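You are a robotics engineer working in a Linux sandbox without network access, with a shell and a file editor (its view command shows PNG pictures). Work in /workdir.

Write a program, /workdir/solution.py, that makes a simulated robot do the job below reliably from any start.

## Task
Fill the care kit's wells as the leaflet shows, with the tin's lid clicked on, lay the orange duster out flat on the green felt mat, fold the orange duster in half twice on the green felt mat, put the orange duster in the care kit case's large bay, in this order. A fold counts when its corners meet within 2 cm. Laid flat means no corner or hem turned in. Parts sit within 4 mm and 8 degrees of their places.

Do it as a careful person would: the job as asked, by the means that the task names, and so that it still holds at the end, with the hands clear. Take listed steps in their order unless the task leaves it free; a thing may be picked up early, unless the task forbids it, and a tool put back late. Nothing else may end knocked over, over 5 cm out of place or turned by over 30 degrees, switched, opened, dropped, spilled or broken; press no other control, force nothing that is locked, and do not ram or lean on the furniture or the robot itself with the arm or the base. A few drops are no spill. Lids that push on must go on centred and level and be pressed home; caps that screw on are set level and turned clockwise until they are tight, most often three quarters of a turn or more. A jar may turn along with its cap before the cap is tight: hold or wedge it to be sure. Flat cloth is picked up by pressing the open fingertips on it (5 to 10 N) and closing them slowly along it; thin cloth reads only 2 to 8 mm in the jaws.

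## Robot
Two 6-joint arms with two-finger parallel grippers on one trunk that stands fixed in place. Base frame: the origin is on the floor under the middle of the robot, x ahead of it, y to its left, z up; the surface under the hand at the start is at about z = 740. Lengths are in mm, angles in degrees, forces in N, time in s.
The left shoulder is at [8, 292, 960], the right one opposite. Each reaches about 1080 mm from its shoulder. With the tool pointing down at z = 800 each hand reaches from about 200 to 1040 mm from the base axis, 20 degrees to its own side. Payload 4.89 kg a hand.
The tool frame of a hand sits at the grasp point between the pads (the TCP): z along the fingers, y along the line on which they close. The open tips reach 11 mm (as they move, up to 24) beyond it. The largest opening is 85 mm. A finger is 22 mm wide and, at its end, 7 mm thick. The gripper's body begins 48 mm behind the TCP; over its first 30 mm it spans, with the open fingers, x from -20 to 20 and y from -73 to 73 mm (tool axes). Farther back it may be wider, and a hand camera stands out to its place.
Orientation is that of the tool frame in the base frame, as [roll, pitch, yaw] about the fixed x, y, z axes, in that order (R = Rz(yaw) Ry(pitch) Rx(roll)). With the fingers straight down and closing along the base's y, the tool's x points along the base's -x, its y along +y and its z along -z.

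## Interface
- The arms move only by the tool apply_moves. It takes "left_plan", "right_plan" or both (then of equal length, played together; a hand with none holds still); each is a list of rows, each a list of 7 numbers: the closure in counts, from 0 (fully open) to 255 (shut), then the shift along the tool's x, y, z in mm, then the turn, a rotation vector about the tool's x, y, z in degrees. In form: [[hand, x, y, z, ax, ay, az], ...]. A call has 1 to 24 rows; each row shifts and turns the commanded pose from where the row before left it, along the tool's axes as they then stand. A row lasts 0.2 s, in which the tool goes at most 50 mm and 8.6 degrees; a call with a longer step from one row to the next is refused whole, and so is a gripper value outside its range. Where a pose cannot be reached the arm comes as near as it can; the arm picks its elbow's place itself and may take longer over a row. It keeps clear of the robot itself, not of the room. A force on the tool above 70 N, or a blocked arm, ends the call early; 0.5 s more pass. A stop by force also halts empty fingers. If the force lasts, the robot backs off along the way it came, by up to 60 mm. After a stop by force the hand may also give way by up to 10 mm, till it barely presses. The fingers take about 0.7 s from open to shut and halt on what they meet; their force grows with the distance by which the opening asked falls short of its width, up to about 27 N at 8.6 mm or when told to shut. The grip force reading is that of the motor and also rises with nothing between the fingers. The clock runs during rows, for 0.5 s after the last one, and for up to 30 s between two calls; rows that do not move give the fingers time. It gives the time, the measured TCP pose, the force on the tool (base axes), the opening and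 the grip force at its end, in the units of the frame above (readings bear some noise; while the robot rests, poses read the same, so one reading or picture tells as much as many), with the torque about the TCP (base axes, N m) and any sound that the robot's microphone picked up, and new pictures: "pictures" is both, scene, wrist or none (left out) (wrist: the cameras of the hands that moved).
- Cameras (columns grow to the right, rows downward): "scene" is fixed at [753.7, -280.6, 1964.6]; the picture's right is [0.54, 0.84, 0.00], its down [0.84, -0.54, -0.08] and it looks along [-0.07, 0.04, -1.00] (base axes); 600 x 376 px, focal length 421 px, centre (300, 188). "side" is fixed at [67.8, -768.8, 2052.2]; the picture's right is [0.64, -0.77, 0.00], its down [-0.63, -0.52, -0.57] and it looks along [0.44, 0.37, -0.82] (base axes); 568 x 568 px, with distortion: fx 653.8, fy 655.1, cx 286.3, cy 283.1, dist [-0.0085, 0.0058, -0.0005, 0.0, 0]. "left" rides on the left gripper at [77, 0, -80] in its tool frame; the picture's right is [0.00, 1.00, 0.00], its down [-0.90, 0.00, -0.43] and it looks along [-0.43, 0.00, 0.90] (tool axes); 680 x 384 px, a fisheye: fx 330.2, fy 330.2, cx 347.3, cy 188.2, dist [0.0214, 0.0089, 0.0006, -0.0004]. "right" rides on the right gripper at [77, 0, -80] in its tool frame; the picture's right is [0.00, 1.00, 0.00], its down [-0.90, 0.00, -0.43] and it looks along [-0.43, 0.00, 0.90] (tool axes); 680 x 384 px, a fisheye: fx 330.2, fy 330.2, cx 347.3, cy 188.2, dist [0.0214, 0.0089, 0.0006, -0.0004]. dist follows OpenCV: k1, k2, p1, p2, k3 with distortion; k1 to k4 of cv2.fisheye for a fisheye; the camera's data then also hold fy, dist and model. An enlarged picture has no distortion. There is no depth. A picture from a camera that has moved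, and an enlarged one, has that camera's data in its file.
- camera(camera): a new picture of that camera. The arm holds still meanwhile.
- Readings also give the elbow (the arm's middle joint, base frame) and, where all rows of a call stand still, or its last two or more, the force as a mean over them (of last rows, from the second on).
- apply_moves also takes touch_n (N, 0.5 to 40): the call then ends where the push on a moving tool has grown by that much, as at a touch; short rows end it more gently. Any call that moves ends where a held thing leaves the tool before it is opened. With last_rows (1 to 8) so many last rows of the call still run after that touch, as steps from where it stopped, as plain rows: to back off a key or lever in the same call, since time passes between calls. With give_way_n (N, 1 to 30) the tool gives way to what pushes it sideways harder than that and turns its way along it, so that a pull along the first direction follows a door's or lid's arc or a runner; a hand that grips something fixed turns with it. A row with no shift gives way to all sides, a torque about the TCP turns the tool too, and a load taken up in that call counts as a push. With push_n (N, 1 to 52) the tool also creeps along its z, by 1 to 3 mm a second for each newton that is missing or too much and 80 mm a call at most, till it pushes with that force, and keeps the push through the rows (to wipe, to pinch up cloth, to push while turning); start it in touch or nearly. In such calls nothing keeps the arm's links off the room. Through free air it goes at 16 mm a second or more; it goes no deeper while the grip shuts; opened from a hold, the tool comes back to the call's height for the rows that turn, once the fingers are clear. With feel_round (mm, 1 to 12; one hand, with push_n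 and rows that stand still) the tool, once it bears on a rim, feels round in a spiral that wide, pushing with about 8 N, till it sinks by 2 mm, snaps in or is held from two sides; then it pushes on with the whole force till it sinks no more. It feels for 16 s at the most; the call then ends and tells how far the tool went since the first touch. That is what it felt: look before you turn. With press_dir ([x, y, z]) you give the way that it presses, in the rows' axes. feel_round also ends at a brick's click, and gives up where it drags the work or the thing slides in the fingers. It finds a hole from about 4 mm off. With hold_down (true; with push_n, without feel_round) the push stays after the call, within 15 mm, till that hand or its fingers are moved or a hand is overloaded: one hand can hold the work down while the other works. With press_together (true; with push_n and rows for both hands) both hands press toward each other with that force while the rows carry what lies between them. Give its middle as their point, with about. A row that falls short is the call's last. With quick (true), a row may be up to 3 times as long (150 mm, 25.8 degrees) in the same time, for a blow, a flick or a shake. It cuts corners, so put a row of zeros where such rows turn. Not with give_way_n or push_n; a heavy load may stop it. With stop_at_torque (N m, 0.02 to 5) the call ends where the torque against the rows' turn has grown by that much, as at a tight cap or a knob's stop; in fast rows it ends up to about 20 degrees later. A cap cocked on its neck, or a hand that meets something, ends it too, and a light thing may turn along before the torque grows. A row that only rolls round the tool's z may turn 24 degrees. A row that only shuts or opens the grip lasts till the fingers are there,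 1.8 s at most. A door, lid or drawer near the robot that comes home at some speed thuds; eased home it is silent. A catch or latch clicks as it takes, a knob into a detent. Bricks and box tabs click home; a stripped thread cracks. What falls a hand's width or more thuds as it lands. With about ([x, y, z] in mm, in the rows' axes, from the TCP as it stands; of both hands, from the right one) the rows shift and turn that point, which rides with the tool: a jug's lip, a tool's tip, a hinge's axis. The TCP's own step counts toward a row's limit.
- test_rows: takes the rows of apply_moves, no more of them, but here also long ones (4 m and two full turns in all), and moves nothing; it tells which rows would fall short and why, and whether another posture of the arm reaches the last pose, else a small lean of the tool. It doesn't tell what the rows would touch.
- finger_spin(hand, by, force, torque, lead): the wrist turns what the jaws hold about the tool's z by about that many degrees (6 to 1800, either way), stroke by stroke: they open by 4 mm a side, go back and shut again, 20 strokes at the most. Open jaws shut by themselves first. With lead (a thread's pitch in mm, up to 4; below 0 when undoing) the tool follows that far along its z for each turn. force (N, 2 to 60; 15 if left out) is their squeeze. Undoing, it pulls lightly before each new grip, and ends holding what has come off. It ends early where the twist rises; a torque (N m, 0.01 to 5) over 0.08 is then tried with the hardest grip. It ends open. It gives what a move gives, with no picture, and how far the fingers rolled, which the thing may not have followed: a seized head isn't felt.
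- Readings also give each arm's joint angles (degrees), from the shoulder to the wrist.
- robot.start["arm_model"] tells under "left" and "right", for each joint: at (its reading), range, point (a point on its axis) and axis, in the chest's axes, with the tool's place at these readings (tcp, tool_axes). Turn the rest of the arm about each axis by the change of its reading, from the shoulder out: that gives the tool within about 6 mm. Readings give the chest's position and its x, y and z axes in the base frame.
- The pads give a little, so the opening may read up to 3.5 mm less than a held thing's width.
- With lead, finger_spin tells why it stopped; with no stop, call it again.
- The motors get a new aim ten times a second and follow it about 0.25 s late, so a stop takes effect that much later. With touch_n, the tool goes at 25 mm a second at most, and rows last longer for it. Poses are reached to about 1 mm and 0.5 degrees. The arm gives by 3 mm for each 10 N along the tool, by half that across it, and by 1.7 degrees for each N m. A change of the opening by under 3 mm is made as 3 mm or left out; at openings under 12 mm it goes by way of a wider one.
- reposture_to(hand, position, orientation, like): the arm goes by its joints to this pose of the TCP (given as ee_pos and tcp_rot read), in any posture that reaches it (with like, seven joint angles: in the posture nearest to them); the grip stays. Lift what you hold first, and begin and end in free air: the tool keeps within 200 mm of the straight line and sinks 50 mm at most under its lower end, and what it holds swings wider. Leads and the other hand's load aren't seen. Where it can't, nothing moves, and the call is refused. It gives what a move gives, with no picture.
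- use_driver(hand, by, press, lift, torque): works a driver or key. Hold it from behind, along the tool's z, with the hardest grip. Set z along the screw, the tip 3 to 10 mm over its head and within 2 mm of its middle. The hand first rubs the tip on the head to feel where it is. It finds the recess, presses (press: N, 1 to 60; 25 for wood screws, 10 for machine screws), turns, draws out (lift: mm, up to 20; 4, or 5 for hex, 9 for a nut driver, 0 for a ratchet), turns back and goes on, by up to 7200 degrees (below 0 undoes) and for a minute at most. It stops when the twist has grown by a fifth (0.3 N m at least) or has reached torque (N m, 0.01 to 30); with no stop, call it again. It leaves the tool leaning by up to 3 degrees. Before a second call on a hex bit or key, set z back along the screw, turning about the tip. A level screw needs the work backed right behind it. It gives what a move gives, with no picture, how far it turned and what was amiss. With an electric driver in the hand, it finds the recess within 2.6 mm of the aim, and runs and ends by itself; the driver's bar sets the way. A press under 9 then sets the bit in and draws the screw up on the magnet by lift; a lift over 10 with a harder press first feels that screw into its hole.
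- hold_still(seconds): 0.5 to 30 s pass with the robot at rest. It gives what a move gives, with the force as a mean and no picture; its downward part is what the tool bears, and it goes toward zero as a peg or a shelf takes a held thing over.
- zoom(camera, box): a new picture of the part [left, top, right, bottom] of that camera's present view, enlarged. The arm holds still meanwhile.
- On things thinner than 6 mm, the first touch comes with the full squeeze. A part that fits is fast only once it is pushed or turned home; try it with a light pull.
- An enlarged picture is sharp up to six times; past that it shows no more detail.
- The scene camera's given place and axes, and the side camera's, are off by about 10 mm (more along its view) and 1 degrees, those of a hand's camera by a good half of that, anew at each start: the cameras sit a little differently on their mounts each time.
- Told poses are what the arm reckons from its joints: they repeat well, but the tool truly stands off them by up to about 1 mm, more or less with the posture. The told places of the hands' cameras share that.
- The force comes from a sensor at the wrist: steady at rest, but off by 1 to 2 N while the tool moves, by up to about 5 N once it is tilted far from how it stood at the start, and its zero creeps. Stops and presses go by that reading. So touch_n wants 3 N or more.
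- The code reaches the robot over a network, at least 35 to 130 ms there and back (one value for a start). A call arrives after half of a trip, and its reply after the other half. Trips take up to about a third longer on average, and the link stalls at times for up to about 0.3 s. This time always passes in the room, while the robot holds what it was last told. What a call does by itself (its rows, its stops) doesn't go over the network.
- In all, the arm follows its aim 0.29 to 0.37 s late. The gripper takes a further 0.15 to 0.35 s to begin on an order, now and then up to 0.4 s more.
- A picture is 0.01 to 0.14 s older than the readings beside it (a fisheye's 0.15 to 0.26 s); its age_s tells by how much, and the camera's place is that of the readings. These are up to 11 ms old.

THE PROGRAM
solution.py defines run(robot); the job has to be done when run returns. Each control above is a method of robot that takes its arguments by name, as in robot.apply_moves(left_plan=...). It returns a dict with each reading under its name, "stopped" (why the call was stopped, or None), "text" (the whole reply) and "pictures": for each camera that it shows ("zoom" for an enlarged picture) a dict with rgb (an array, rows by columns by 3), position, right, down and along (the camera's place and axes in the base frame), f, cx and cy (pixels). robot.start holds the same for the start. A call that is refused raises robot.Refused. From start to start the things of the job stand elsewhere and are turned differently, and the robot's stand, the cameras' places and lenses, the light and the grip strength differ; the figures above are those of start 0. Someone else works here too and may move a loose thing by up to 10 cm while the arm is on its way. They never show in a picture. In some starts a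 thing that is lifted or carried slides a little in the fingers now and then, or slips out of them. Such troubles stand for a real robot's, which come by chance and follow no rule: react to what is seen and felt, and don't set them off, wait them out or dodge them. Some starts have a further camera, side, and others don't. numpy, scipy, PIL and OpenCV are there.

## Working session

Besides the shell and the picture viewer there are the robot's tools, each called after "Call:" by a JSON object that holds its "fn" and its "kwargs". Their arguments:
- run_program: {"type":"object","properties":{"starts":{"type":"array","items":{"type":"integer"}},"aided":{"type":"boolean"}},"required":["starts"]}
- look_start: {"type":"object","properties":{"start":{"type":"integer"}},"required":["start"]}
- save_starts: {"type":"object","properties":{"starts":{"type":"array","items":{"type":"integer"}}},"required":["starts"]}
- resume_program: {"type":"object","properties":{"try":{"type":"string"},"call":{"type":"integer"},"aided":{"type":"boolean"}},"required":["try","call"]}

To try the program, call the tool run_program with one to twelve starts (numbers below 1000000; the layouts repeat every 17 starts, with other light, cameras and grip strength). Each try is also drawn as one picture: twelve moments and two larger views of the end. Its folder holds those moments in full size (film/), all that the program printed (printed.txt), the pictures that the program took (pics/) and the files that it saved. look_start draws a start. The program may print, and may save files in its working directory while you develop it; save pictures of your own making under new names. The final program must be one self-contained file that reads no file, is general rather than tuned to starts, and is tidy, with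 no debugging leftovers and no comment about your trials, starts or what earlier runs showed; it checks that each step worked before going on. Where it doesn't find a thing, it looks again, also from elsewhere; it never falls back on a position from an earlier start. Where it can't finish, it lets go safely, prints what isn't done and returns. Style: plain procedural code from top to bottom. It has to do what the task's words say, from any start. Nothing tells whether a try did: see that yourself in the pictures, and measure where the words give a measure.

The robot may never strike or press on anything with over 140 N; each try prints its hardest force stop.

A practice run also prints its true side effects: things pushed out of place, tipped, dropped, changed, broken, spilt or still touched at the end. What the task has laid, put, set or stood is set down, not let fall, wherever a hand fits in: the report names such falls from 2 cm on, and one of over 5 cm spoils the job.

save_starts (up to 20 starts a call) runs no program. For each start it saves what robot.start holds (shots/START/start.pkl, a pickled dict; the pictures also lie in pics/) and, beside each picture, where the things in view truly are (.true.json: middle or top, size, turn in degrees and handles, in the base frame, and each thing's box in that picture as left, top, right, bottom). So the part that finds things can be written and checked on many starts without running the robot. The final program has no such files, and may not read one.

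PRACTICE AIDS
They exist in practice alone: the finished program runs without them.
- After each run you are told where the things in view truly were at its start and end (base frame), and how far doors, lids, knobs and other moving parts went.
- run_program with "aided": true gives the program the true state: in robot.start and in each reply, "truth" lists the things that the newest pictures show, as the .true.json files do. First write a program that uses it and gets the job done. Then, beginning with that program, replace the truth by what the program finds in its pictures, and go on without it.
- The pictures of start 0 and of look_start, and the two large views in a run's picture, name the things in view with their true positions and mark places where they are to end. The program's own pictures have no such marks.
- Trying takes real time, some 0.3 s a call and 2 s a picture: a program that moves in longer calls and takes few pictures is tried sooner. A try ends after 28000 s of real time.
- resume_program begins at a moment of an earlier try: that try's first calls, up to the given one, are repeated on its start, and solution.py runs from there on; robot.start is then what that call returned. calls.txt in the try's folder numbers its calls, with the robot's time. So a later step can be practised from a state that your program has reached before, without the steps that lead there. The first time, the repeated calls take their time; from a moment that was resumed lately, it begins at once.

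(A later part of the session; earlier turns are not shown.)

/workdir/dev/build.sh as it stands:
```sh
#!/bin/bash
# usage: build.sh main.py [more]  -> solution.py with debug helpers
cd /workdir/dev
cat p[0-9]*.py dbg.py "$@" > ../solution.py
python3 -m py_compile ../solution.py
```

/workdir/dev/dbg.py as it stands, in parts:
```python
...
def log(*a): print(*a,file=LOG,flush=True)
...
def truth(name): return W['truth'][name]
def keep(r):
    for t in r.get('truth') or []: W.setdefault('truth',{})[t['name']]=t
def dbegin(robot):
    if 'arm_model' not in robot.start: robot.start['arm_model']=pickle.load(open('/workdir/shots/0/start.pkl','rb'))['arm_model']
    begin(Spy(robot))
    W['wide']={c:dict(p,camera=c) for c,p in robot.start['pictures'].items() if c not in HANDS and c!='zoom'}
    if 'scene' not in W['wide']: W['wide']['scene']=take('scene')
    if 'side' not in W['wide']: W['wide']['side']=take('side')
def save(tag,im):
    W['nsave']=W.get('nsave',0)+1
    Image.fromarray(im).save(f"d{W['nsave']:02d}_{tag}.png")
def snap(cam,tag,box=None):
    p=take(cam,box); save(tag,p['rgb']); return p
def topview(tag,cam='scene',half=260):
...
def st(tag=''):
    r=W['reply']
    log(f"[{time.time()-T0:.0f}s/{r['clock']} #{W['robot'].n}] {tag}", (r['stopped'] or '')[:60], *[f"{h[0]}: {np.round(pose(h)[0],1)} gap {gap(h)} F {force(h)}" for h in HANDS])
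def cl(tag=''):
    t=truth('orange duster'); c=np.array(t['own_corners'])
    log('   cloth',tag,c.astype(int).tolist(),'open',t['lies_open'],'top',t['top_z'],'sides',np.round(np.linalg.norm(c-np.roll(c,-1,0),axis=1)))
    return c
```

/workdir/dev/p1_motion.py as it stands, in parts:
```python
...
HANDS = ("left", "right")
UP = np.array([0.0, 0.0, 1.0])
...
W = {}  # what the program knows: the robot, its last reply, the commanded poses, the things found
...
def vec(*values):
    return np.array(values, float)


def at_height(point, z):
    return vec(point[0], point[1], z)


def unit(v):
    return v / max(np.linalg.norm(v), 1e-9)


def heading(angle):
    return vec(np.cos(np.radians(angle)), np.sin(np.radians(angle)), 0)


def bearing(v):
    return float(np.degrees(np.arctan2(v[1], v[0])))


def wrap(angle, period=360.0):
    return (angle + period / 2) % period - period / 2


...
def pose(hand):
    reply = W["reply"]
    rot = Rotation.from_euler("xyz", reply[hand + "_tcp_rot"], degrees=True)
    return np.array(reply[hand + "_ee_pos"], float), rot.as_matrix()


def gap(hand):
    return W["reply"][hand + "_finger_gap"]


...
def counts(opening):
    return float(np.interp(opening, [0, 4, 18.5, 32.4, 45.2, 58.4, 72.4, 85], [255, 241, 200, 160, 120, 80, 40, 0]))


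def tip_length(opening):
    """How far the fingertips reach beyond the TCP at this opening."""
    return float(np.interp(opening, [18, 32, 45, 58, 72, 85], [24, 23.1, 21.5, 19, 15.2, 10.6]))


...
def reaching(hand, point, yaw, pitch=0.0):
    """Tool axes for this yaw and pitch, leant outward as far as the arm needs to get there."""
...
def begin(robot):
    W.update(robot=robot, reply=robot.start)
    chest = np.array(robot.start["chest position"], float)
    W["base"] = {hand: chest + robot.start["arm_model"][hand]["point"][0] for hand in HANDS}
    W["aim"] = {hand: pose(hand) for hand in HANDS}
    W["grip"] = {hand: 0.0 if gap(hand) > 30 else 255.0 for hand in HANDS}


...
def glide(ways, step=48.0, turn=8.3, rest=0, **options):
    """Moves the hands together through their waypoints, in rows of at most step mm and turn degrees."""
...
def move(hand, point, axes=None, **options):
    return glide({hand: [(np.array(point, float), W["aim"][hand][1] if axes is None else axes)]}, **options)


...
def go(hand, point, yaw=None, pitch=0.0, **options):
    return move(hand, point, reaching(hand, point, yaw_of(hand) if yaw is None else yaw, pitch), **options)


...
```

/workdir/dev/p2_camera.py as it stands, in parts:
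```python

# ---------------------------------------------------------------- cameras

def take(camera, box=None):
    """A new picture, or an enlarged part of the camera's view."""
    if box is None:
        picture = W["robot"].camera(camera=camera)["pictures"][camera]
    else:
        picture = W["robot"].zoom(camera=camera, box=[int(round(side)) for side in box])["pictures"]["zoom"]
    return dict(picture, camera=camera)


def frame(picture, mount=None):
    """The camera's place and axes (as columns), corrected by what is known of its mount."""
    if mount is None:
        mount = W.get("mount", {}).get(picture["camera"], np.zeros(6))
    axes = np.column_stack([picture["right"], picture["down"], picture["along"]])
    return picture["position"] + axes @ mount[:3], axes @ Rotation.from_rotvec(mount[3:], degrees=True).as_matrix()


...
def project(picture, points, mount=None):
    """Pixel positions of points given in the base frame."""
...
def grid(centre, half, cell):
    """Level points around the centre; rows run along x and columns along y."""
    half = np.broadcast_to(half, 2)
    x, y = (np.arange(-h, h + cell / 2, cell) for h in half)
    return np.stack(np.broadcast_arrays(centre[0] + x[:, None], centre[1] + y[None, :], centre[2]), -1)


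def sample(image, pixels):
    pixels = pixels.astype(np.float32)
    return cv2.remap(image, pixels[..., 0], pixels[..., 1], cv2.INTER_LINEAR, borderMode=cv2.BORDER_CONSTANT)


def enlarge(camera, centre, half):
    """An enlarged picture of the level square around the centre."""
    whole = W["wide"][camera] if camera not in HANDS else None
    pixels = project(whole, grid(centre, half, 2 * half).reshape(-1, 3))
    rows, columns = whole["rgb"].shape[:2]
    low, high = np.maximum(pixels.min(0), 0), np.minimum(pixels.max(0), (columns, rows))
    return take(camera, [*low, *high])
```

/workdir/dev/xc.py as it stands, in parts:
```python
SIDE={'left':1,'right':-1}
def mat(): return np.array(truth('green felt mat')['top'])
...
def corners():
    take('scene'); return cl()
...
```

```bash
cd /workdir; for s in 0 6 15; do echo == $s; sed -E 's/ F \[[^]]*\]//g; s/stopped in row//' runs/007_start$s/log.txt | cut -c1-170; done; cat > dev/rows.py <<'EOF'
import sys,glob
from PIL import Image, ImageDraw
out,h,pat=sys.argv[1],int(sys.argv[2]),sys.argv[3]
rows=[]
for d in sys.argv[4:]:
    r=[]
    for f in sorted(sum([glob.glob(f'{d}/{p}') for p in pat.split(',')],[])):
        im=Image.open(f).convert('RGB'); im=im.resize((im.width*h//im.height,h),Image.LANCZOS)
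        ImageDraw.Draw(im).text((3,3),d.split('/')[-1]+' '+f.split('/')[-1][:-4],fill=(255,0,255)); r.append(im)
    cur=[];w=0
    for im in r:
        if w+im.width>2040: rows.append(cur);cur=[];w=0
        cur.append(im);w+=im.width
    if cur: rows.append(cur)
M=Image.new('RGB',(max(sum(i.width for i in r) for r in rows),h*len(rows)))
for j,r in enumerate(rows):
    x=0
    for im in r: M.paste(im,(x,j*h)); x+=im.width
M.save(out)
EOF
python3 dev/rows.py pics/m2.png 280 'd*.png' runs/007_start*
```

```text
== 0
   cloth  [[502, 25, 749], [565, -72, 744], [556, -124, 743], [638, 12, 742]] open 0.27 top 802.0 sides [116.  53. 159. 137.]
[64s/9.3 #4] pinch  l: [ 569.2  219.8 1000.3] gap 85.2 r: [569.3 -97.1 771.2] gap 4.4
   cloth  [[638, 28, 938], [616, -28, 1020], [647, -33, 1128], [705, 81, 949]] open 0.13 top 1131.0 sides [102. 112. 220.  86.]
[135s/16.5 #7] dragged  l: [ 569.3  219.8 1000.2] gap 85.2 r: [ 649.  -299.8  787.2] gap 2.9
   cloth  [[660, -129, 743], [604, -230, 743], [655, -338, 781], [717, -120, 744]] open 0.31 top 785.0 sides [115. 125. 230.  58.]
[195s/24.3 #11] pinch  l: [ 662.2 -168.1  794.1] gap 0.0 r: [ 646.2 -302.3  772.6] gap 2.9
   cloth  [[661, -131, 743], [600, -229, 742], [661, -358, 761], [720, -131, 743]] open 0.34 top 784.0 sides [115. 144. 235.  59.]
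[225s/36.8 #17] dragged  l: [650.8  19.7 788.9] gap 0.0 r: [ 568.9 -593.3  994.4] gap 45.2
   cloth  [[661, -131, 743], [600, -229, 742], [661, -358, 761], [720, -131, 743]] open 0.34 top 784.0 sides [115. 144. 235.  59.]
[261s/49.5 #21] pinch  l: [650.8  19.7 789.1] gap 0.0 r: [ 598.  -188.   767.4] gap 5.2
[269s/51.6 #22] raised  l: [591.4 -47.2 999.4] gap 0.0 r: [ 590.2 -231.5  996.7] gap 2.3
[279s/56.5 #23] stretched  l: [591.6  33.7 998.8] gap 0.0 r: [ 589.7 -311.5  997.4] gap 2.3
span 345.208067692515
   cloth hang [[556, -304, 846], [567, -325, 743], [661, -284, 750], [524, -292, 824]] open 0.15 top 943.0 sides [106. 103. 156.  41.]
[301s/60.9 #26] tri  l: [771.7   9.6 770.7] gap 0.0 r: [ 768.4 -328.9  767.8] gap 2.3
   cloth  [[688, -303, 760], [561, -370, 742], [673, -293, 743], [659, -286, 743]] open 0.24 top 794.0 sides [145. 136.  16.  38.]
[345s/78.0 #33] pinch  l: [771.3   9.9 770.8] gap 0.0 r: [ 592.2 -368.5  765.9] gap 6.0
[359s/80.7 #34] raised  l: [ 592.    -9.7 1028.6] gap 0.0 r: [ 590.3 -269.3 1026.6] gap 2.3
[369s/83.6 #35] stretched  l: [ 591.9   32.6 1029.1] gap 0.0 r: [ 590.4 -312.  1026.5] gap 2.3
span 344.6130728802957
   cloth hang [[550, -333, 854], [544, -326, 1002], [576, -259, 805], [651, -301, 743]] open 0.14 top 1030.0 sides [148. 211. 106. 153.]
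[393s/88.4 #38] sq  l: [805.8  19.8 771.1] gap 0.0 r: [ 805.8 -321.9  771. ] gap 2.3
   cloth  [[692, -342, 762], [788, -330, 751], [644, -282, 744], [651, -300, 743]] open 0.34 top 786.0 sides [ 97. 152.  19.  62.]
== 6
   cloth  [[465, 90, 750], [535, 50, 743], [570, -26, 755], [595, 135, 743]] open 0.28 top 800.0 sides [ 81.  85. 163. 138.]
[61s/14.7 #4] pinch  l: [519.6 369.5 999.8] gap 85.1 r: [565.9   4.  767.4] gap 6.8
   cloth  [[576, 221, 819], [633, 151, 970], [625, 100, 1062], [655, 165, 856]] open 0.14 top 1129.0 sides [176. 105. 218. 104.]
[106s/21.9 #7] dragged  l: [519.7 369.6 999.7] gap 85.1 r: [ 599.2 -150.5  786.6] gap 1.6
   cloth  [[518, 161, 743], [642, -25, 750], [608, -158, 743], [682, 86, 753]] open 0.52 top 780.0 sides [224. 137. 255. 181.]
[158s/31.5 #11] pinch  l: [527.1 128.5 767.4] gap 2.3 r: [ 599.2 -150.5  786.6] gap 1.6
   cloth  [[595, -127, 1136], [595, -201, 903], [547, -148, 793], [613, -115, 902]] open 0.13 top 1136.0 sides [244. 131. 132. 235.]
[230s/44.8 #17] dragged  l: [598.7 170.6 786.8] gap 2.3 r: [ 522.7 -430.5  998.1] gap 44.5
   cloth  [[594, 184, 786], [623, -59, 743], [558, -158, 743], [629, 24, 743]] open 0.47 top 786.0 sides [248. 118. 195. 169.]
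[257s/53.1 #21] pinch  l: [598.7 170.3 787.1] gap 2.3 r: [ 551.2 -117.8  767.2] gap 2.0
[267s/55.2 #22] raised  l: [538.5 139.2 996.6] gap 2.3 r: [ 539.6 -119.8  996.9] gap 2.0
[279s/58.5 #23] stretched  11 (left hand): the force on the tool changed l: [539.  180.3 996.5] gap 2.3 r: [ 539.8 -161.7  996.9] gap 2.0
span 342.0011695886434
   cloth hang [[513, 171, 955], [508, -22, 786], [533, -209, 933], [507, -8, 781]] open 0.12 top 955.0 sides [257. 239. 253. 250.]
[300s/63.0 #26] tri  l: [720.8 159.4 772.8] gap 2.3 r: [ 720.8 -177.6  772.6] gap 2.0
   cloth  [[714, 172, 770], [581, -20, 753], [740, -185, 749], [574, -11, 755]] open 0.45 top 771.0 sides [234. 229. 241. 231.]
[364s/81.4 #33] pinch  l: [720.3 159.3 772.7] gap 2.3 r: [608.5 -10.7 767.9] gap 3.2
[376s/84.1 #34] raised  l: [ 541.2   97.4 1030.3] gap 2.3 r: [ 540.5  -76.8 1027.3] gap 1.6
[383s/86.0 #35] stretched  6 (left hand): the force on the tool changed  l: [ 541.7  111.3 1030.5] gap 2.3 r: [ 541.2  -91.3 1026.9] gap 1.6
span 202.632598562028
   cloth hang [[498, 106, 1025], [499, -115, 989], [523, -129, 767], [543, 125, 788]] open 0.15 top 1025.0 sides [224. 224. 256. 242.]
[403s/90.8 #38] sq  l: [756.8  99.3 774.2] gap 2.3 r: [755.4 -98.2 774.1] gap 1.6
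   cloth  [[738, 114, 767], [738, -112, 758], [550, -132, 755], [574, 124, 755]] open 0.74 top 767.0 sides [226. 189. 257. 165.]
== 15
   cloth  [[530, 92, 761], [591, 42, 745], [572, -38, 747], [675, 114, 745]] open 0.29 top 795.0 sides [ 80.  82. 184. 148.]
[45s/9.3 #4] pinch  l: [520.3 320.  999.5] gap 85.2 r: [586.3 -10.9 767.9] gap 1.9
   cloth  [[530, 142, 977], [626, 130, 1006], [597, 82, 1132], [665, 147, 911]] open 0.14 top 1132.0 sides [101. 138. 240. 150.]
[101s/16.3 #7] dragged  l: [520.4 319.9 999.5] gap 85.2 r: [ 599.3 -200.3  786. ] gap 1.9
   cloth  [[519, -50, 775], [600, -112, 744], [599, -226, 774], [632, 8, 743]] open 0.33 top 779.0 sides [107. 118. 238. 131.]
[160s/25.2 #11] pinch  l: [628.3 -25.  768.1] gap 1.9 r: [ 599.  -199.8  786.3] gap 1.9
   cloth  [[623, -138, 1007], [537, -236, 856], [590, -203, 851], [665, -174, 1022]] open 0.15 top 1123.0 sides [200.  63. 189.  57.]
[233s/38.0 #17] dragged  l: [598.7 120.3 787.7] gap 1.9 r: [ 519.7 -481.1  994.7] gap 44.9
   cloth  [[566, 43, 743], [530, -146, 746], [588, -124, 759], [629, 56, 758]] open 0.33 top 777.0 sides [192.  63. 185.  66.]
[270s/46.2 #21] pinch  l: [598.5 120.1 787.7] gap 1.9 r: [577.3 -83.1 768.1] gap 2.4
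[281s/48.4 #22] raised  l: [539.2  44.7 997.2] gap 1.9 r: [ 540.6 -126.6  996.6] gap 1.9
[290s/50.9 #23] stretched  10 (left hand): the force on the tool changed l: [539.1  73.2 996.9] gap 1.9 r: [ 541.  -153.7  996.3] gap 2.4
span 226.90874817864557
   cloth hang [[500, 21, 837], [501, -225, 886], [539, -216, 909], [536, -4, 842]] open 0.18 top 948.0 sides [251.  45. 222.  44.]
[310s/55.5 #26] tri  l: [720.5  50.9 772.9] gap 1.9 r: [ 719.8 -171.3  772.3] gap 1.9
   cloth  [[615, 32, 753], [656, -221, 757], [692, -221, 743], [627, 0, 742]] open 0.34 top 769.0 sides [256.  39. 230.  36.]
[365s/68.8 #33] pinch  l: [720.2  51.  772.9] gap 1.9 r: [638.8  -4.7 835.1] gap 0.0
[381s/71.7 #34] raised  l: [ 540.3   44.8 1030.5] gap 1.9 r: [ 540.4 -125.  1030. ] gap 0.0
[396s/76.9 #35] stretched  l: [ 540.8  132.6 1030.3] gap 1.9 r: [ 541.9 -213.8 1030.4] gap 0.0
span 346.40176096550084
   cloth hang [[489, 160, 895], [486, 73, 743], [545, 85, 743], [534, 183, 905]] open 0.13 top 1014.0 sides [175.  60. 190.  52.]
[418s/81.9 #38] sq  l: [756.3 121.7 773.4] gap 1.9 r: [ 755.5 -220.6  771.8] gap 0.0
   cloth  [[677, 179, 741], [543, 56, 743], [541, 84, 743], [700, 150, 741]] open 0.33 top 785.0 sides [182.  28. 172.  37.]
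```

View /workdir/pics/m2.png

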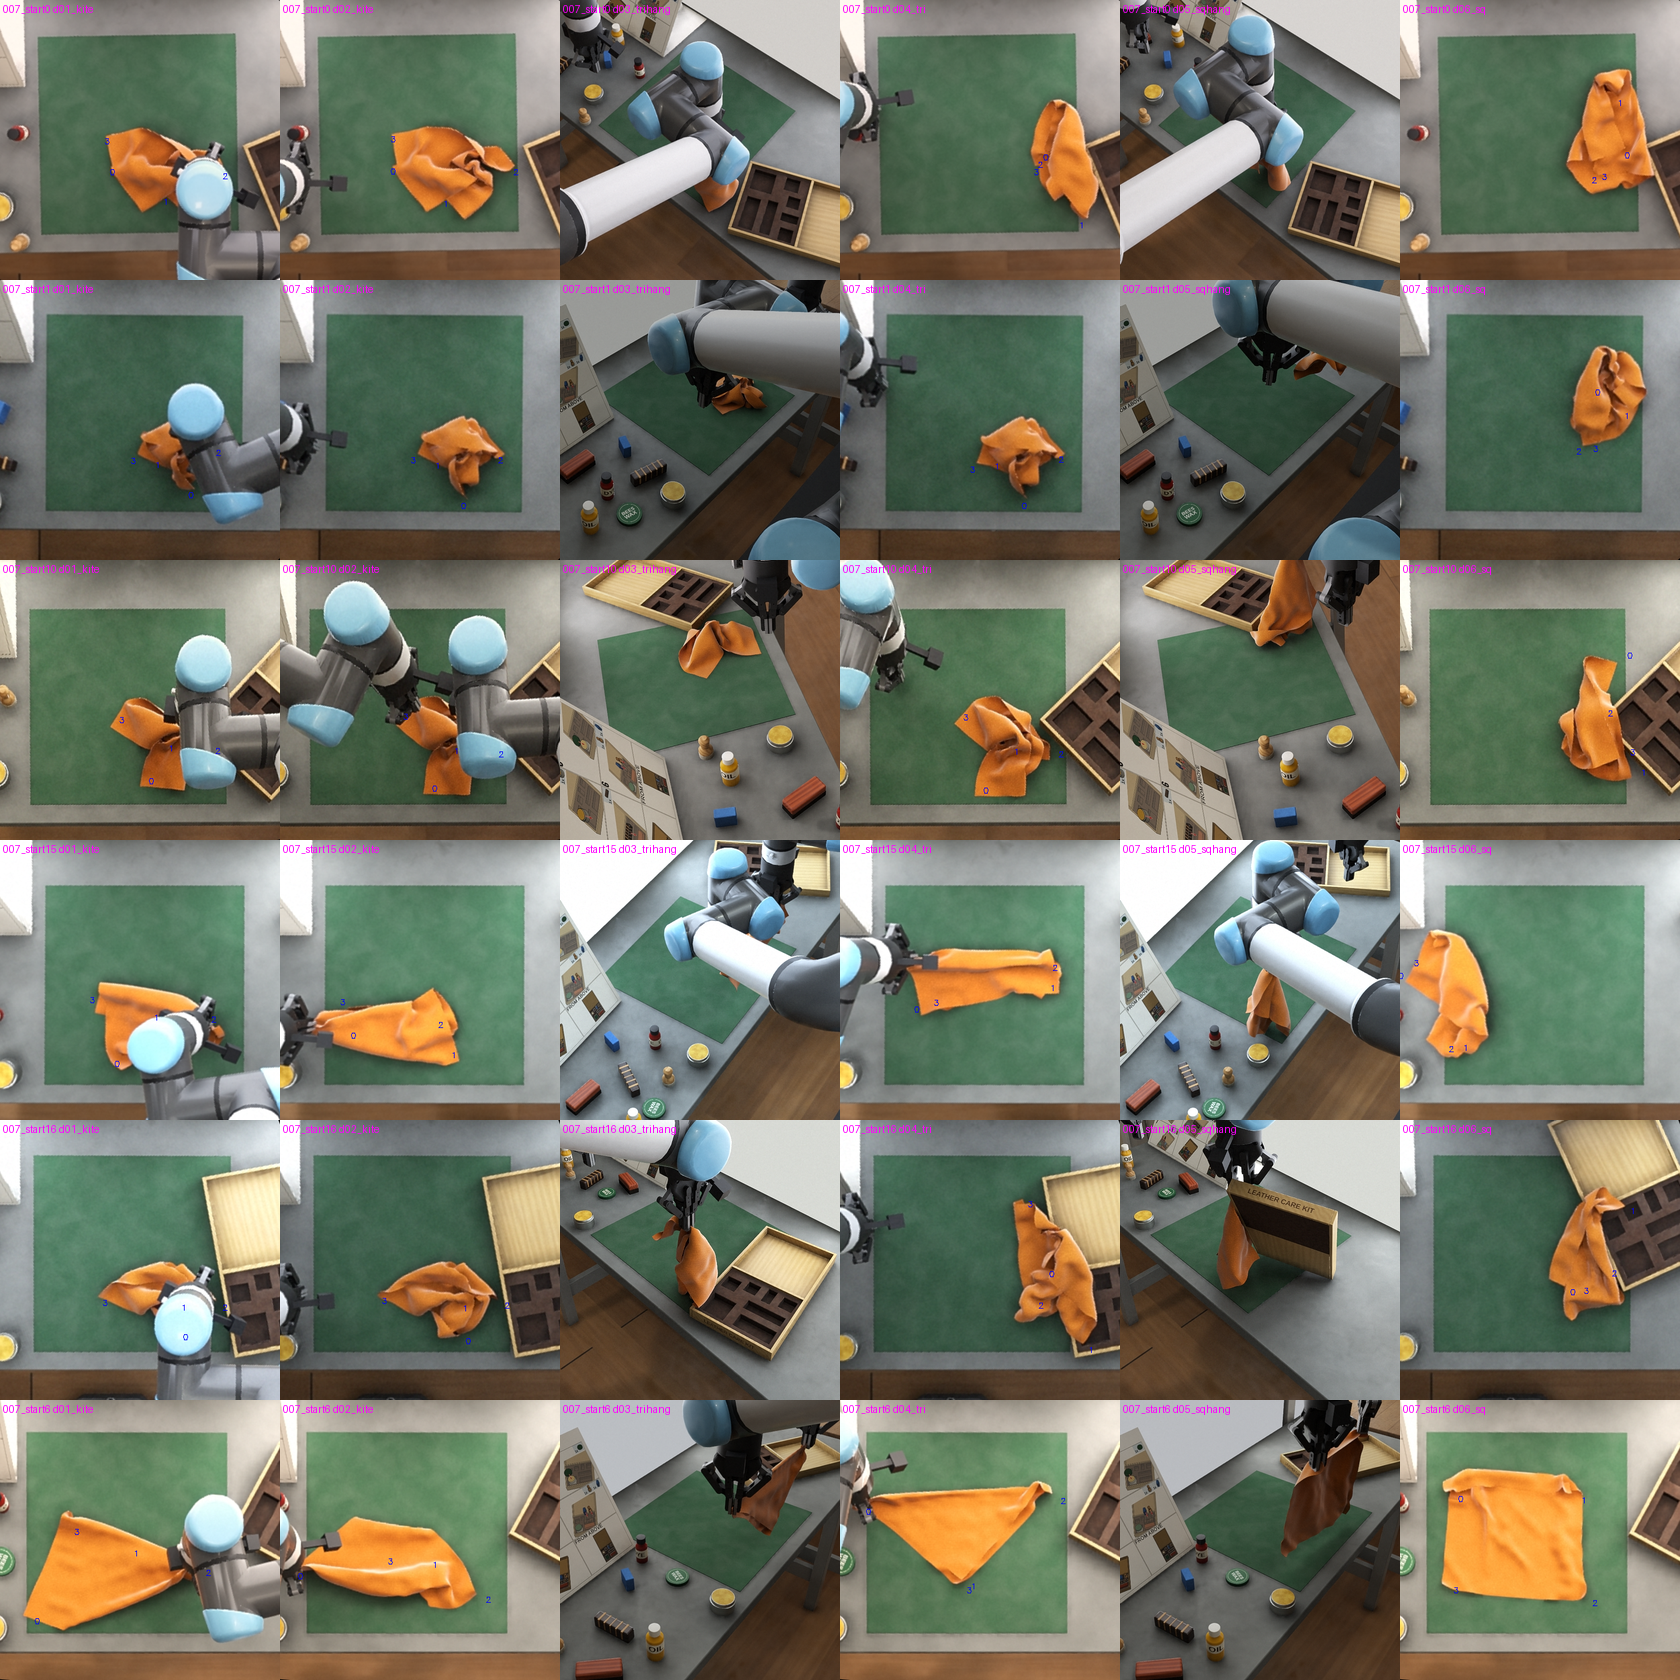

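```bash
cd /workdir; cat >> dev/xc.py <<'EOF'
def jawrows(hands,ops,keep,push=None):
    """keep[h]: direction (base) from the tool's middle to the finger that stays put"""
    plans={}
    for h in hands:
        R=W['aim'][h][1]; rows=[]
        for a,b in zip(ops[:-1],ops[1:]):
            d=keep[h]*(a-b)/2
            rows.append([counts(b),*(R.T@d).tolist(),0,0,0]); W['aim'][h]=(W['aim'][h][0]+d,R)
        plans[h+'_plan']=rows; W['grip'][h]=counts(ops[-1])
    W['reply']=W['robot'].apply_moves(**plans,**({'push_n':push} if push else {}))
    if push:
        for h in hands: W['aim'][h]=pose(h)
def hempinch(spots,yaw,keep,opening=45,z=744,push=7):
    for h in spots: W['grip'][h]=counts(opening)
    ways={}
    for h,p in spots.items():
        low=at_height(p,z+tip_length(opening)+8); high=at_height(p,840)
        ways[h]=[(high,reaching(h,high,yaw)),(low,reaching(h,low,yaw))]
    glide(ways)
    for h,p in spots.items(): move(h,at_height(p,z+tip_length(opening)-8),step=4,touch_n=4)
    jawrows(list(spots),[opening,opening,*np.linspace(opening,14,5)[1:],0],keep,push); st('hempinch')
def both(mid,d,yaw=0,pitch=0):
    return {h:(mid+heading(yaw+90)*SIDE[h]*d/2,reaching(h,mid+heading(yaw+90)*SIDE[h]*d/2,yaw,pitch)) for h in HANDS}
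def glide2(steps,**k):
    return glide({h:[s[h] for s in steps] for h in HANDS},**k)
def nearpinch():
    c=corners(); i=np.argsort(c[:,0])[:2]; l,r=sorted(c[i],key=lambda p:-p[1])
    t=unit(at_height(l-r,0)); n=np.cross(t,UP); yaw=bearing(n)
    hempinch({'left':l-t*32+n*7,'right':r+t*32+n*7},yaw,{'left':-t,'right':t})
    save('held',np.hstack([take(h)['rgb'][40:330,180:520] for h in HANDS]))
    return c,l,r,yaw
def release2(yaw=0,push=None):
    t=heading(yaw+90)
    jawrows(HANDS,[0,15,30,45],{'left':-t,'right':t},push); st('open')
    save('open',np.hstack([take(h)['rgb'][40:330,180:520] for h in HANDS]))
    glide({h:[(W['aim'][h][0]+UP*70,W['aim'][h][1])] for h in HANDS})
    m=mat(); glide2([both(vec(m[0]-170,m[1],950),500),both(vec(m[0]-170,m[1],1000),800)])
EOF
cat > dev/x5.py <<'EOF'
def run(robot):
    dbegin(robot); m=mat()
    for k in range(2):
        c,l,r,yaw=nearpinch()
        pl,pr=pose('left')[0],pose('right')[0]; d=np.linalg.norm(pl-pr); mid=(pl+pr)/2
        edge=m[0]-222
        glide2([both(at_height(mid+vec(30,0,0),900),d,yaw),both(vec(mid[0],m[1],1040),d),both(vec(edge-50,m[1],1040),d)],rest=2); st('hang'); corners(); topview('hang','side')
        glide2([both(vec(edge-50,m[1],830),d),both(vec(edge+60,m[1],800),d),both(vec(m[0]+100,m[1],790),d),both(vec(m[0]+120,m[1],772),d)],step=35); st('laid'); corners()
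        release2(); topview('flat'); cl()
    c,l,r,yaw=nearpinch()
    pl,pr=pose('left')[0],pose('right')[0]; d=np.linalg.norm(pl-pr); mid=(pl+pr)/2
    far=c[np.argsort(c[:,0])[2:]].mean(0); n=at_height(far-mid,0); D=np.linalg.norm(n); n=unit(n)
    glide2([both(at_height(mid+n*D*s,768+z),d,yaw) for s,z in ((0.08,45),(0.3,95),(0.5,105),(0.75,75),(0.95,25),(1.0,8))],step=25); st('folded'); corners()
    release2(yaw); topview('fold'); cl()
EOF
dev/build.sh xc.py x5.py
```

```text
(no output)
```

Call:
{"fn": "resume_program", "kwargs": {"try": "007_start6", "call": 44, "aided": true}}

```text
start 6: the program ran to its end; ended at 167 s after 53 calls; force stops 0; side effects: none; picture: runs/008_start6/film.png
truly, at the start (base frame, mm): care kit case middle [666.0, -409.0, 753.0], turned 151.0 degrees; beeswax tin middle [493.0, 214.0, 755.0], turned -152.0 degrees; buffing brush middle [574.0, 486.0, 755.0], turned -136.0 degrees; leather oil bottle middle [526.0, 390.0, 778.0], turned 140.0 degrees; leather dye bottle middle [719.0, 200.0, 774.0], turned -83.0 degrees; wool dauber middle [680.0, 492.0, 766.0], turned 30.0 degrees; edge slicker middle [624.0, 395.0, 754.0], turned 4.0 degrees; suede eraser middle [689.0, 282.0, 757.0], turned 60.0 degrees; beeswax tin lid middle [616.0, 201.0, 744.0], turned 155.0 degrees; orange duster middle [554.0, 57.0, 760.0], its own corners [[465.0, 90.0, 750.0], [535.0, 50.0, 743.0], [570.0, -26.0, 755.0], [595.0, 135.0, 743.0]], 28% lying open; green felt mat top [670.0, -30.0, 742.0], turned -90.0 degrees; care kit case's large bay top [629.0, -478.0, 746.0], turned 151.0 degrees; kit leaflet middle [857.0, 382.0, 873.0], turned -90.0 degrees
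truly, at the end (base frame, mm): care kit case middle [666.0, -409.0, 753.0], turned 151.0 degrees; beeswax tin middle [493.0, 214.0, 755.0], turned -152.0 degrees; buffing brush middle [574.0, 486.0, 755.0], turned -136.0 degrees; leather oil bottle middle [526.0, 390.0, 778.0], turned 140.0 degrees; leather dye bottle middle [719.0, 200.0, 774.0], turned -83.0 degrees; wool dauber middle [680.0, 492.0, 766.0], turned 30.0 degrees; edge slicker middle [624.0, 395.0, 754.0], turned 4.0 degrees; suede eraser middle [689.0, 282.0, 757.0], turned 60.0 degrees; beeswax tin lid middle [616.0, 201.0, 744.0], turned 155.0 degrees; orange duster middle [764.0, -50.0, 747.0], its own corners [[792.0, 90.0, 756.0], [770.0, -152.0, 746.0], [795.0, -155.0, 768.0], [747.0, 57.0, 748.0]], 38% lying open; green felt mat top [670.0, -30.0, 742.0], turned -90.0 degrees; care kit case's large bay top [629.0, -478.0, 746.0], turned 151.0 degrees; kit leaflet middle [857.0, 382.0, 873.0], turned -90.0 degrees
```

```bash
cd /workdir; cat > dev/lg <<'EOF'
#!/bin/bash
sed -E 's/ F \[[^]]*\]//g; s/stopped in row//' /workdir/runs/$1/log.txt | cut -c1-${2:-170}
EOF
chmod +x dev/lg; dev/lg 008_start6; python3 dev/rows.py pics/m2.png 300 'd*.png' runs/008_start6
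```

```text
   cloth  [[738, 114, 767], [738, -112, 758], [550, -132, 755], [574, 124, 755]] open 0.74 top 767.0 sides [226. 189. 257. 165.]
[322s/111.7 #7] hempinch  l: [575.8  69.  767.2] gap 2.3 r: [561.7 -79.3 767.3] gap 2.0
[339s/115.2 #10] hang  l: [ 398.2   45.4 1036.9] gap 2.3 r: [ 398.4 -105.4 1037.2] gap 2.0
   cloth  [[408, 92, 800], [424, -148, 808], [379, -121, 994], [387, 52, 999]] open 0.22 top 1027.0 sides [241. 193. 173. 204.]
[362s/120.0 #13] laid  l: [790.8  44.3 769. ] gap 2.3 r: [ 790.3 -103.7  768.3] gap 2.0
   cloth  [[597, 110, 743], [595, -159, 748], [769, -129, 746], [772, 54, 743]] open 0.72 top 765.0 sides [269. 177. 183. 184.]
[368s/121.4 #15] open  l: [790.5  67.1 768.9] gap 44.8 r: [ 790.2 -125.9  768.2] gap 44.5
   cloth  [[597, 110, 744], [595, -159, 748], [770, -165, 753], [784, 74, 746]] open 0.75 top 763.0 sides [269. 175. 240. 190.]
   cloth  [[597, 110, 744], [595, -159, 748], [770, -165, 753], [784, 74, 746]] open 0.75 top 763.0 sides [269. 175. 240. 190.]
[391s/134.3 #25] hempinch  l: [604.8  54.6 767.4] gap 6.5 r: [ 603.1 -104.3  767.4] gap 2.0
[404s/137.8 #28] hang  l: [ 396.9   51.  1036. ] gap 1.6 r: [ 399.1 -110.7 1037.3] gap 2.0
   cloth  [[365, 70, 1002], [393, -122, 1005], [387, -174, 798], [439, 53, 755]] open 0.21 top 1032.0 sides [194. 214. 237. 258.]
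[421s/142.6 #31] laid  l: [789.5  49.8 770.7] gap 1.6 r: [ 789.9 -108.5  771.2] gap 2.0
   cloth  [[764, 69, 761], [781, -120, 744], [582, -180, 753], [530, 40, 752]] open 0.76 top 765.0 sides [191. 208. 226. 236.]
[426s/144.0 #33] open  l: [789.6  72.3 767.4] gap 45.2 r: [ 790.1 -131.   767.6] gap 44.8
   cloth  [[787, 94, 756], [776, -155, 747], [591, -217, 753], [531, 39, 752]] open 0.88 top 760.0 sides [249. 195. 263. 262.]
   cloth  [[787, 94, 756], [776, -155, 747], [591, -217, 753], [531, 39, 752]] open 0.88 top 760.0 sides [249. 195. 263. 262.]
[450s/157.0 #43] hempinch  l: [550.1 -11.7 767.4] gap 10.1 r: [ 586.2 -161.9  767.5] gap 2.3
[464s/160.7 #46] folded  l: [763.4  44.8 772.1] gap 10.1 r: [ 799.1 -104.7  771.8] gap 2.3
   cloth  [[791, 96, 755], [767, -150, 754], [780, -124, 757], [753, 51, 744]] open 0.36 top 774.0 sides [247.  29. 178.  60.]
[472s/162.8 #48] open  l: [758.5  66.3 772.5] gap 45.2 r: [ 803.5 -126.8  771.7] gap 45.2
   cloth  [[792, 90, 756], [770, -152, 746], [795, -155, 768], [747, 57, 748]] open 0.38 top 768.0 sides [243.  33. 218.  56.]
```

View /workdir/pics/m2.png

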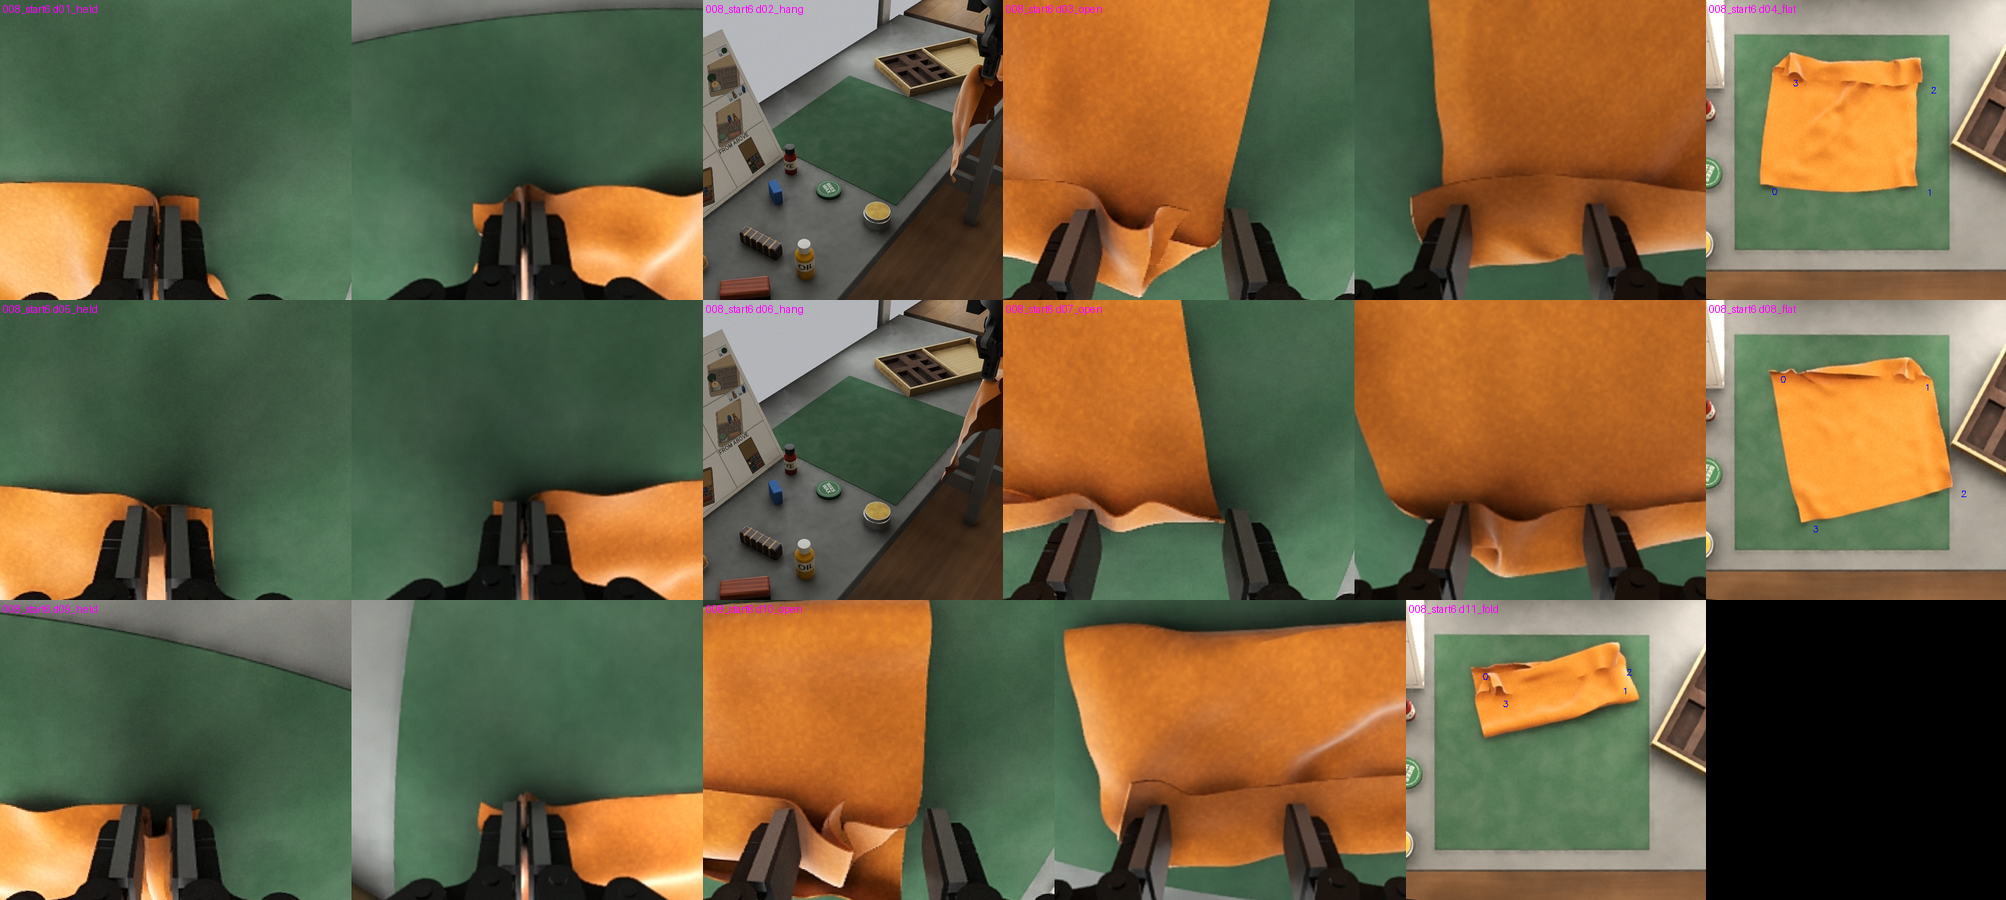

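```bash
cd /workdir; python3 - <<'EOF'
s=open('/workdir/dev/p2_camera.py').read()
s=s[:s.index('def enlarge(')]
s+='''def in_view(picture, pixels):
    """Which pixels lie in the picture and clear of the hand's own fingers."""
    rows, columns = picture["rgb"].shape[:2]
    u, v = pixels[..., 0], pixels[..., 1]
    inside = (u > 2) & (u < columns - 3) & (v > 2) & (v < rows - 3)
    if picture.get("model") != "fisheye":
        return inside
    if "fingers" not in picture:
        picture["fingers"] = finger_mask(picture)
    return inside & (sample(picture["fingers"], pixels) == 0)


def finger_mask(picture):
    """The part of a hand's picture that its fingers and the lens's rim may cover."""
    rows, columns = picture["rgb"].shape[:2]
    mask = np.zeros((rows, columns), np.uint8)
    place, axes = frame(picture, np.zeros(6))
    tool = axes @ CAMERA_AXES.T
    tcp = place - tool @ CAMERA_PLACE
    inner, tip = picture["gap"] / 2, tip_length(picture["gap"])
    for side in (-1, 1):
        for (y0, y1), (z0, z1), x in (((inner, inner + 8), (tip, tip - 40), 11),
                                      ((inner + 6, inner + 14), (tip - 18, tip - 45), 11),
                                      ((inner + 4, max(inner + 32, 55)), (tip - 44, -70), 19)):
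            block = [(a, side * b, c) for a in (-x, x) for b in (y0, y1) for c in (z0, z1)]
            outline = cv2.convexHull(project(picture, tcp + np.array(block) @ tool.T).astype(np.int32))
            cv2.fillConvexPoly(mask, outline, 255)
    mask[rows - 8:] = 255
    v, u = np.mgrid[:rows, :columns]
    mask[np.hypot(u - picture["cx"], v - picture["cy"]) > 1.08 * picture["f"]] = 255
    return cv2.dilate(mask, np.ones((7, 7) if picture["camera"] in W["mount"] else (41, 41), np.uint8))
'''
s=s.replace('''    return dict(picture, camera=camera)
''','''    return dict(picture, camera=camera, gap=gap(camera) if camera in HANDS else None)
''')
s=s.replace('''# ---------------------------------------------------------------- cameras
''','''# ---------------------------------------------------------------- cameras

CAMERA_PLACE = vec(77, 0, -80)
CAMERA_AXES = np.array([[0, -0.903, -0.43], [1, 0, 0], [0, -0.43, 0.903]])

''')
s=s.replace('W.get("mount", {}).get(','W["mount"].get(')
s=s.replace('''    pixels = pixels.astype(np.float32)
    return cv2.remap(image, pixels[..., 0], pixels[..., 1], cv2.INTER_LINEAR, borderMode=cv2.BORDER_CONSTANT)
''','''    """The image's values at any array of pixel positions."""
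    flat = pixels.reshape(-1, 2).astype(np.float32)
    table = np.vstack([flat, np.zeros((-len(flat) % 256, 2), np.float32)]).reshape(-1, 256, 2)
    values = cv2.remap(image, table, None, cv2.INTER_LINEAR, borderMode=cv2.BORDER_REPLICATE)
    return values.reshape(-1, *image.shape[2:])[:len(flat)].reshape(*pixels.shape[:-1], *image.shape[2:])
''')
open('/workdir/dev/p2_camera.py','w').write(s)
s=open('/workdir/dev/p1_motion.py').read()
s=s.replace('W.update(robot=robot, reply=robot.start)','W.update(robot=robot, reply=robot.start, mount={})')
open('/workdir/dev/p1_motion.py','w').write(s)
s=open('/workdir/dev/dbg.py').read()
s=s.replace("def snap(",'''def enlarge(camera, centre, half):
    whole = W["wide"][camera]
    pixels = project(whole, grid(centre, half, 2 * half).reshape(-1, 3))
    rows, columns = whole["rgb"].shape[:2]
    low, high = np.maximum(pixels.min(0), 0), np.minimum(pixels.max(0), (columns, rows))
    return take(camera, [*low, *high])
def snap(''')
open('/workdir/dev/dbg.py','w').write(s)
EOF
cat > dev/x6.py <<'EOF'
SIDE={'left':1,'right':-1}
def run(robot):
    dbegin(robot); m=np.array(truth('green felt mat')['top']); D=[]
    def shot(h,tag,p,yaw,pitch=0):
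        r=go(h,p,yaw,pitch,rest=2)
        if r: log(tag,r)
        q=take(h); q['tag']=tag; q['pose']=pose(h); D.append(q)
    def park(h): go(h,vec(min(m[0]-150,600),m[1]+SIDE[h]*430,1000),0)
    park('left')
    for h in ('right','left'):
        s=SIDE[h]
        shot(h,'cal',vec(m[0]-40,m[1]+s*20,1080),0)
        shot(h,'cal',vec(m[0]-60,m[1]+s*110,960),s*80)
        shot(h,'cal',vec(m[0]-110,m[1]+s*120,900),0)
        shot(h,'cal',vec(m[0]-60,m[1]+s*110,960),-s*80)
        if h=='right':
            t=truth('care kit case'); c=np.array(t['centre']); b=np.array(truth("care kit case's large bay")['top'])
            w=c-unit(at_height(b-c,0))*85
            shot(h,'case',at_height(c,1020),0)
            for k in (0,90,180):
                shot(h,'case',at_height(w,870),wrap(t['yaw'],90)-90+k)
            park(h)
    shot('left','parts',vec(m[0]-60,m[1]+330,1080),0)
    shot('left','parts',vec(m[0]-100,m[1]+200,1000),0)
    shot('left','parts',vec(m[0]-100,m[1]+450,1000),0)
    for n in ('beeswax tin','beeswax tin lid','buffing brush','edge slicker','suede eraser','wool dauber','leather dye bottle','leather oil bottle'):
        t=truth(n); y=t['yaw']+(90 if n=='suede eraser' else 0)
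        shot('left',n,at_height(t['centre'],865),wrap(y,180) if t['size'][0]!=t['size'][1] else 0)
    pickle.dump((D,W['truth'],robot.start),open('data.pkl','wb'))
EOF
dev/build.sh x6.py
```

```text
(no output)
```

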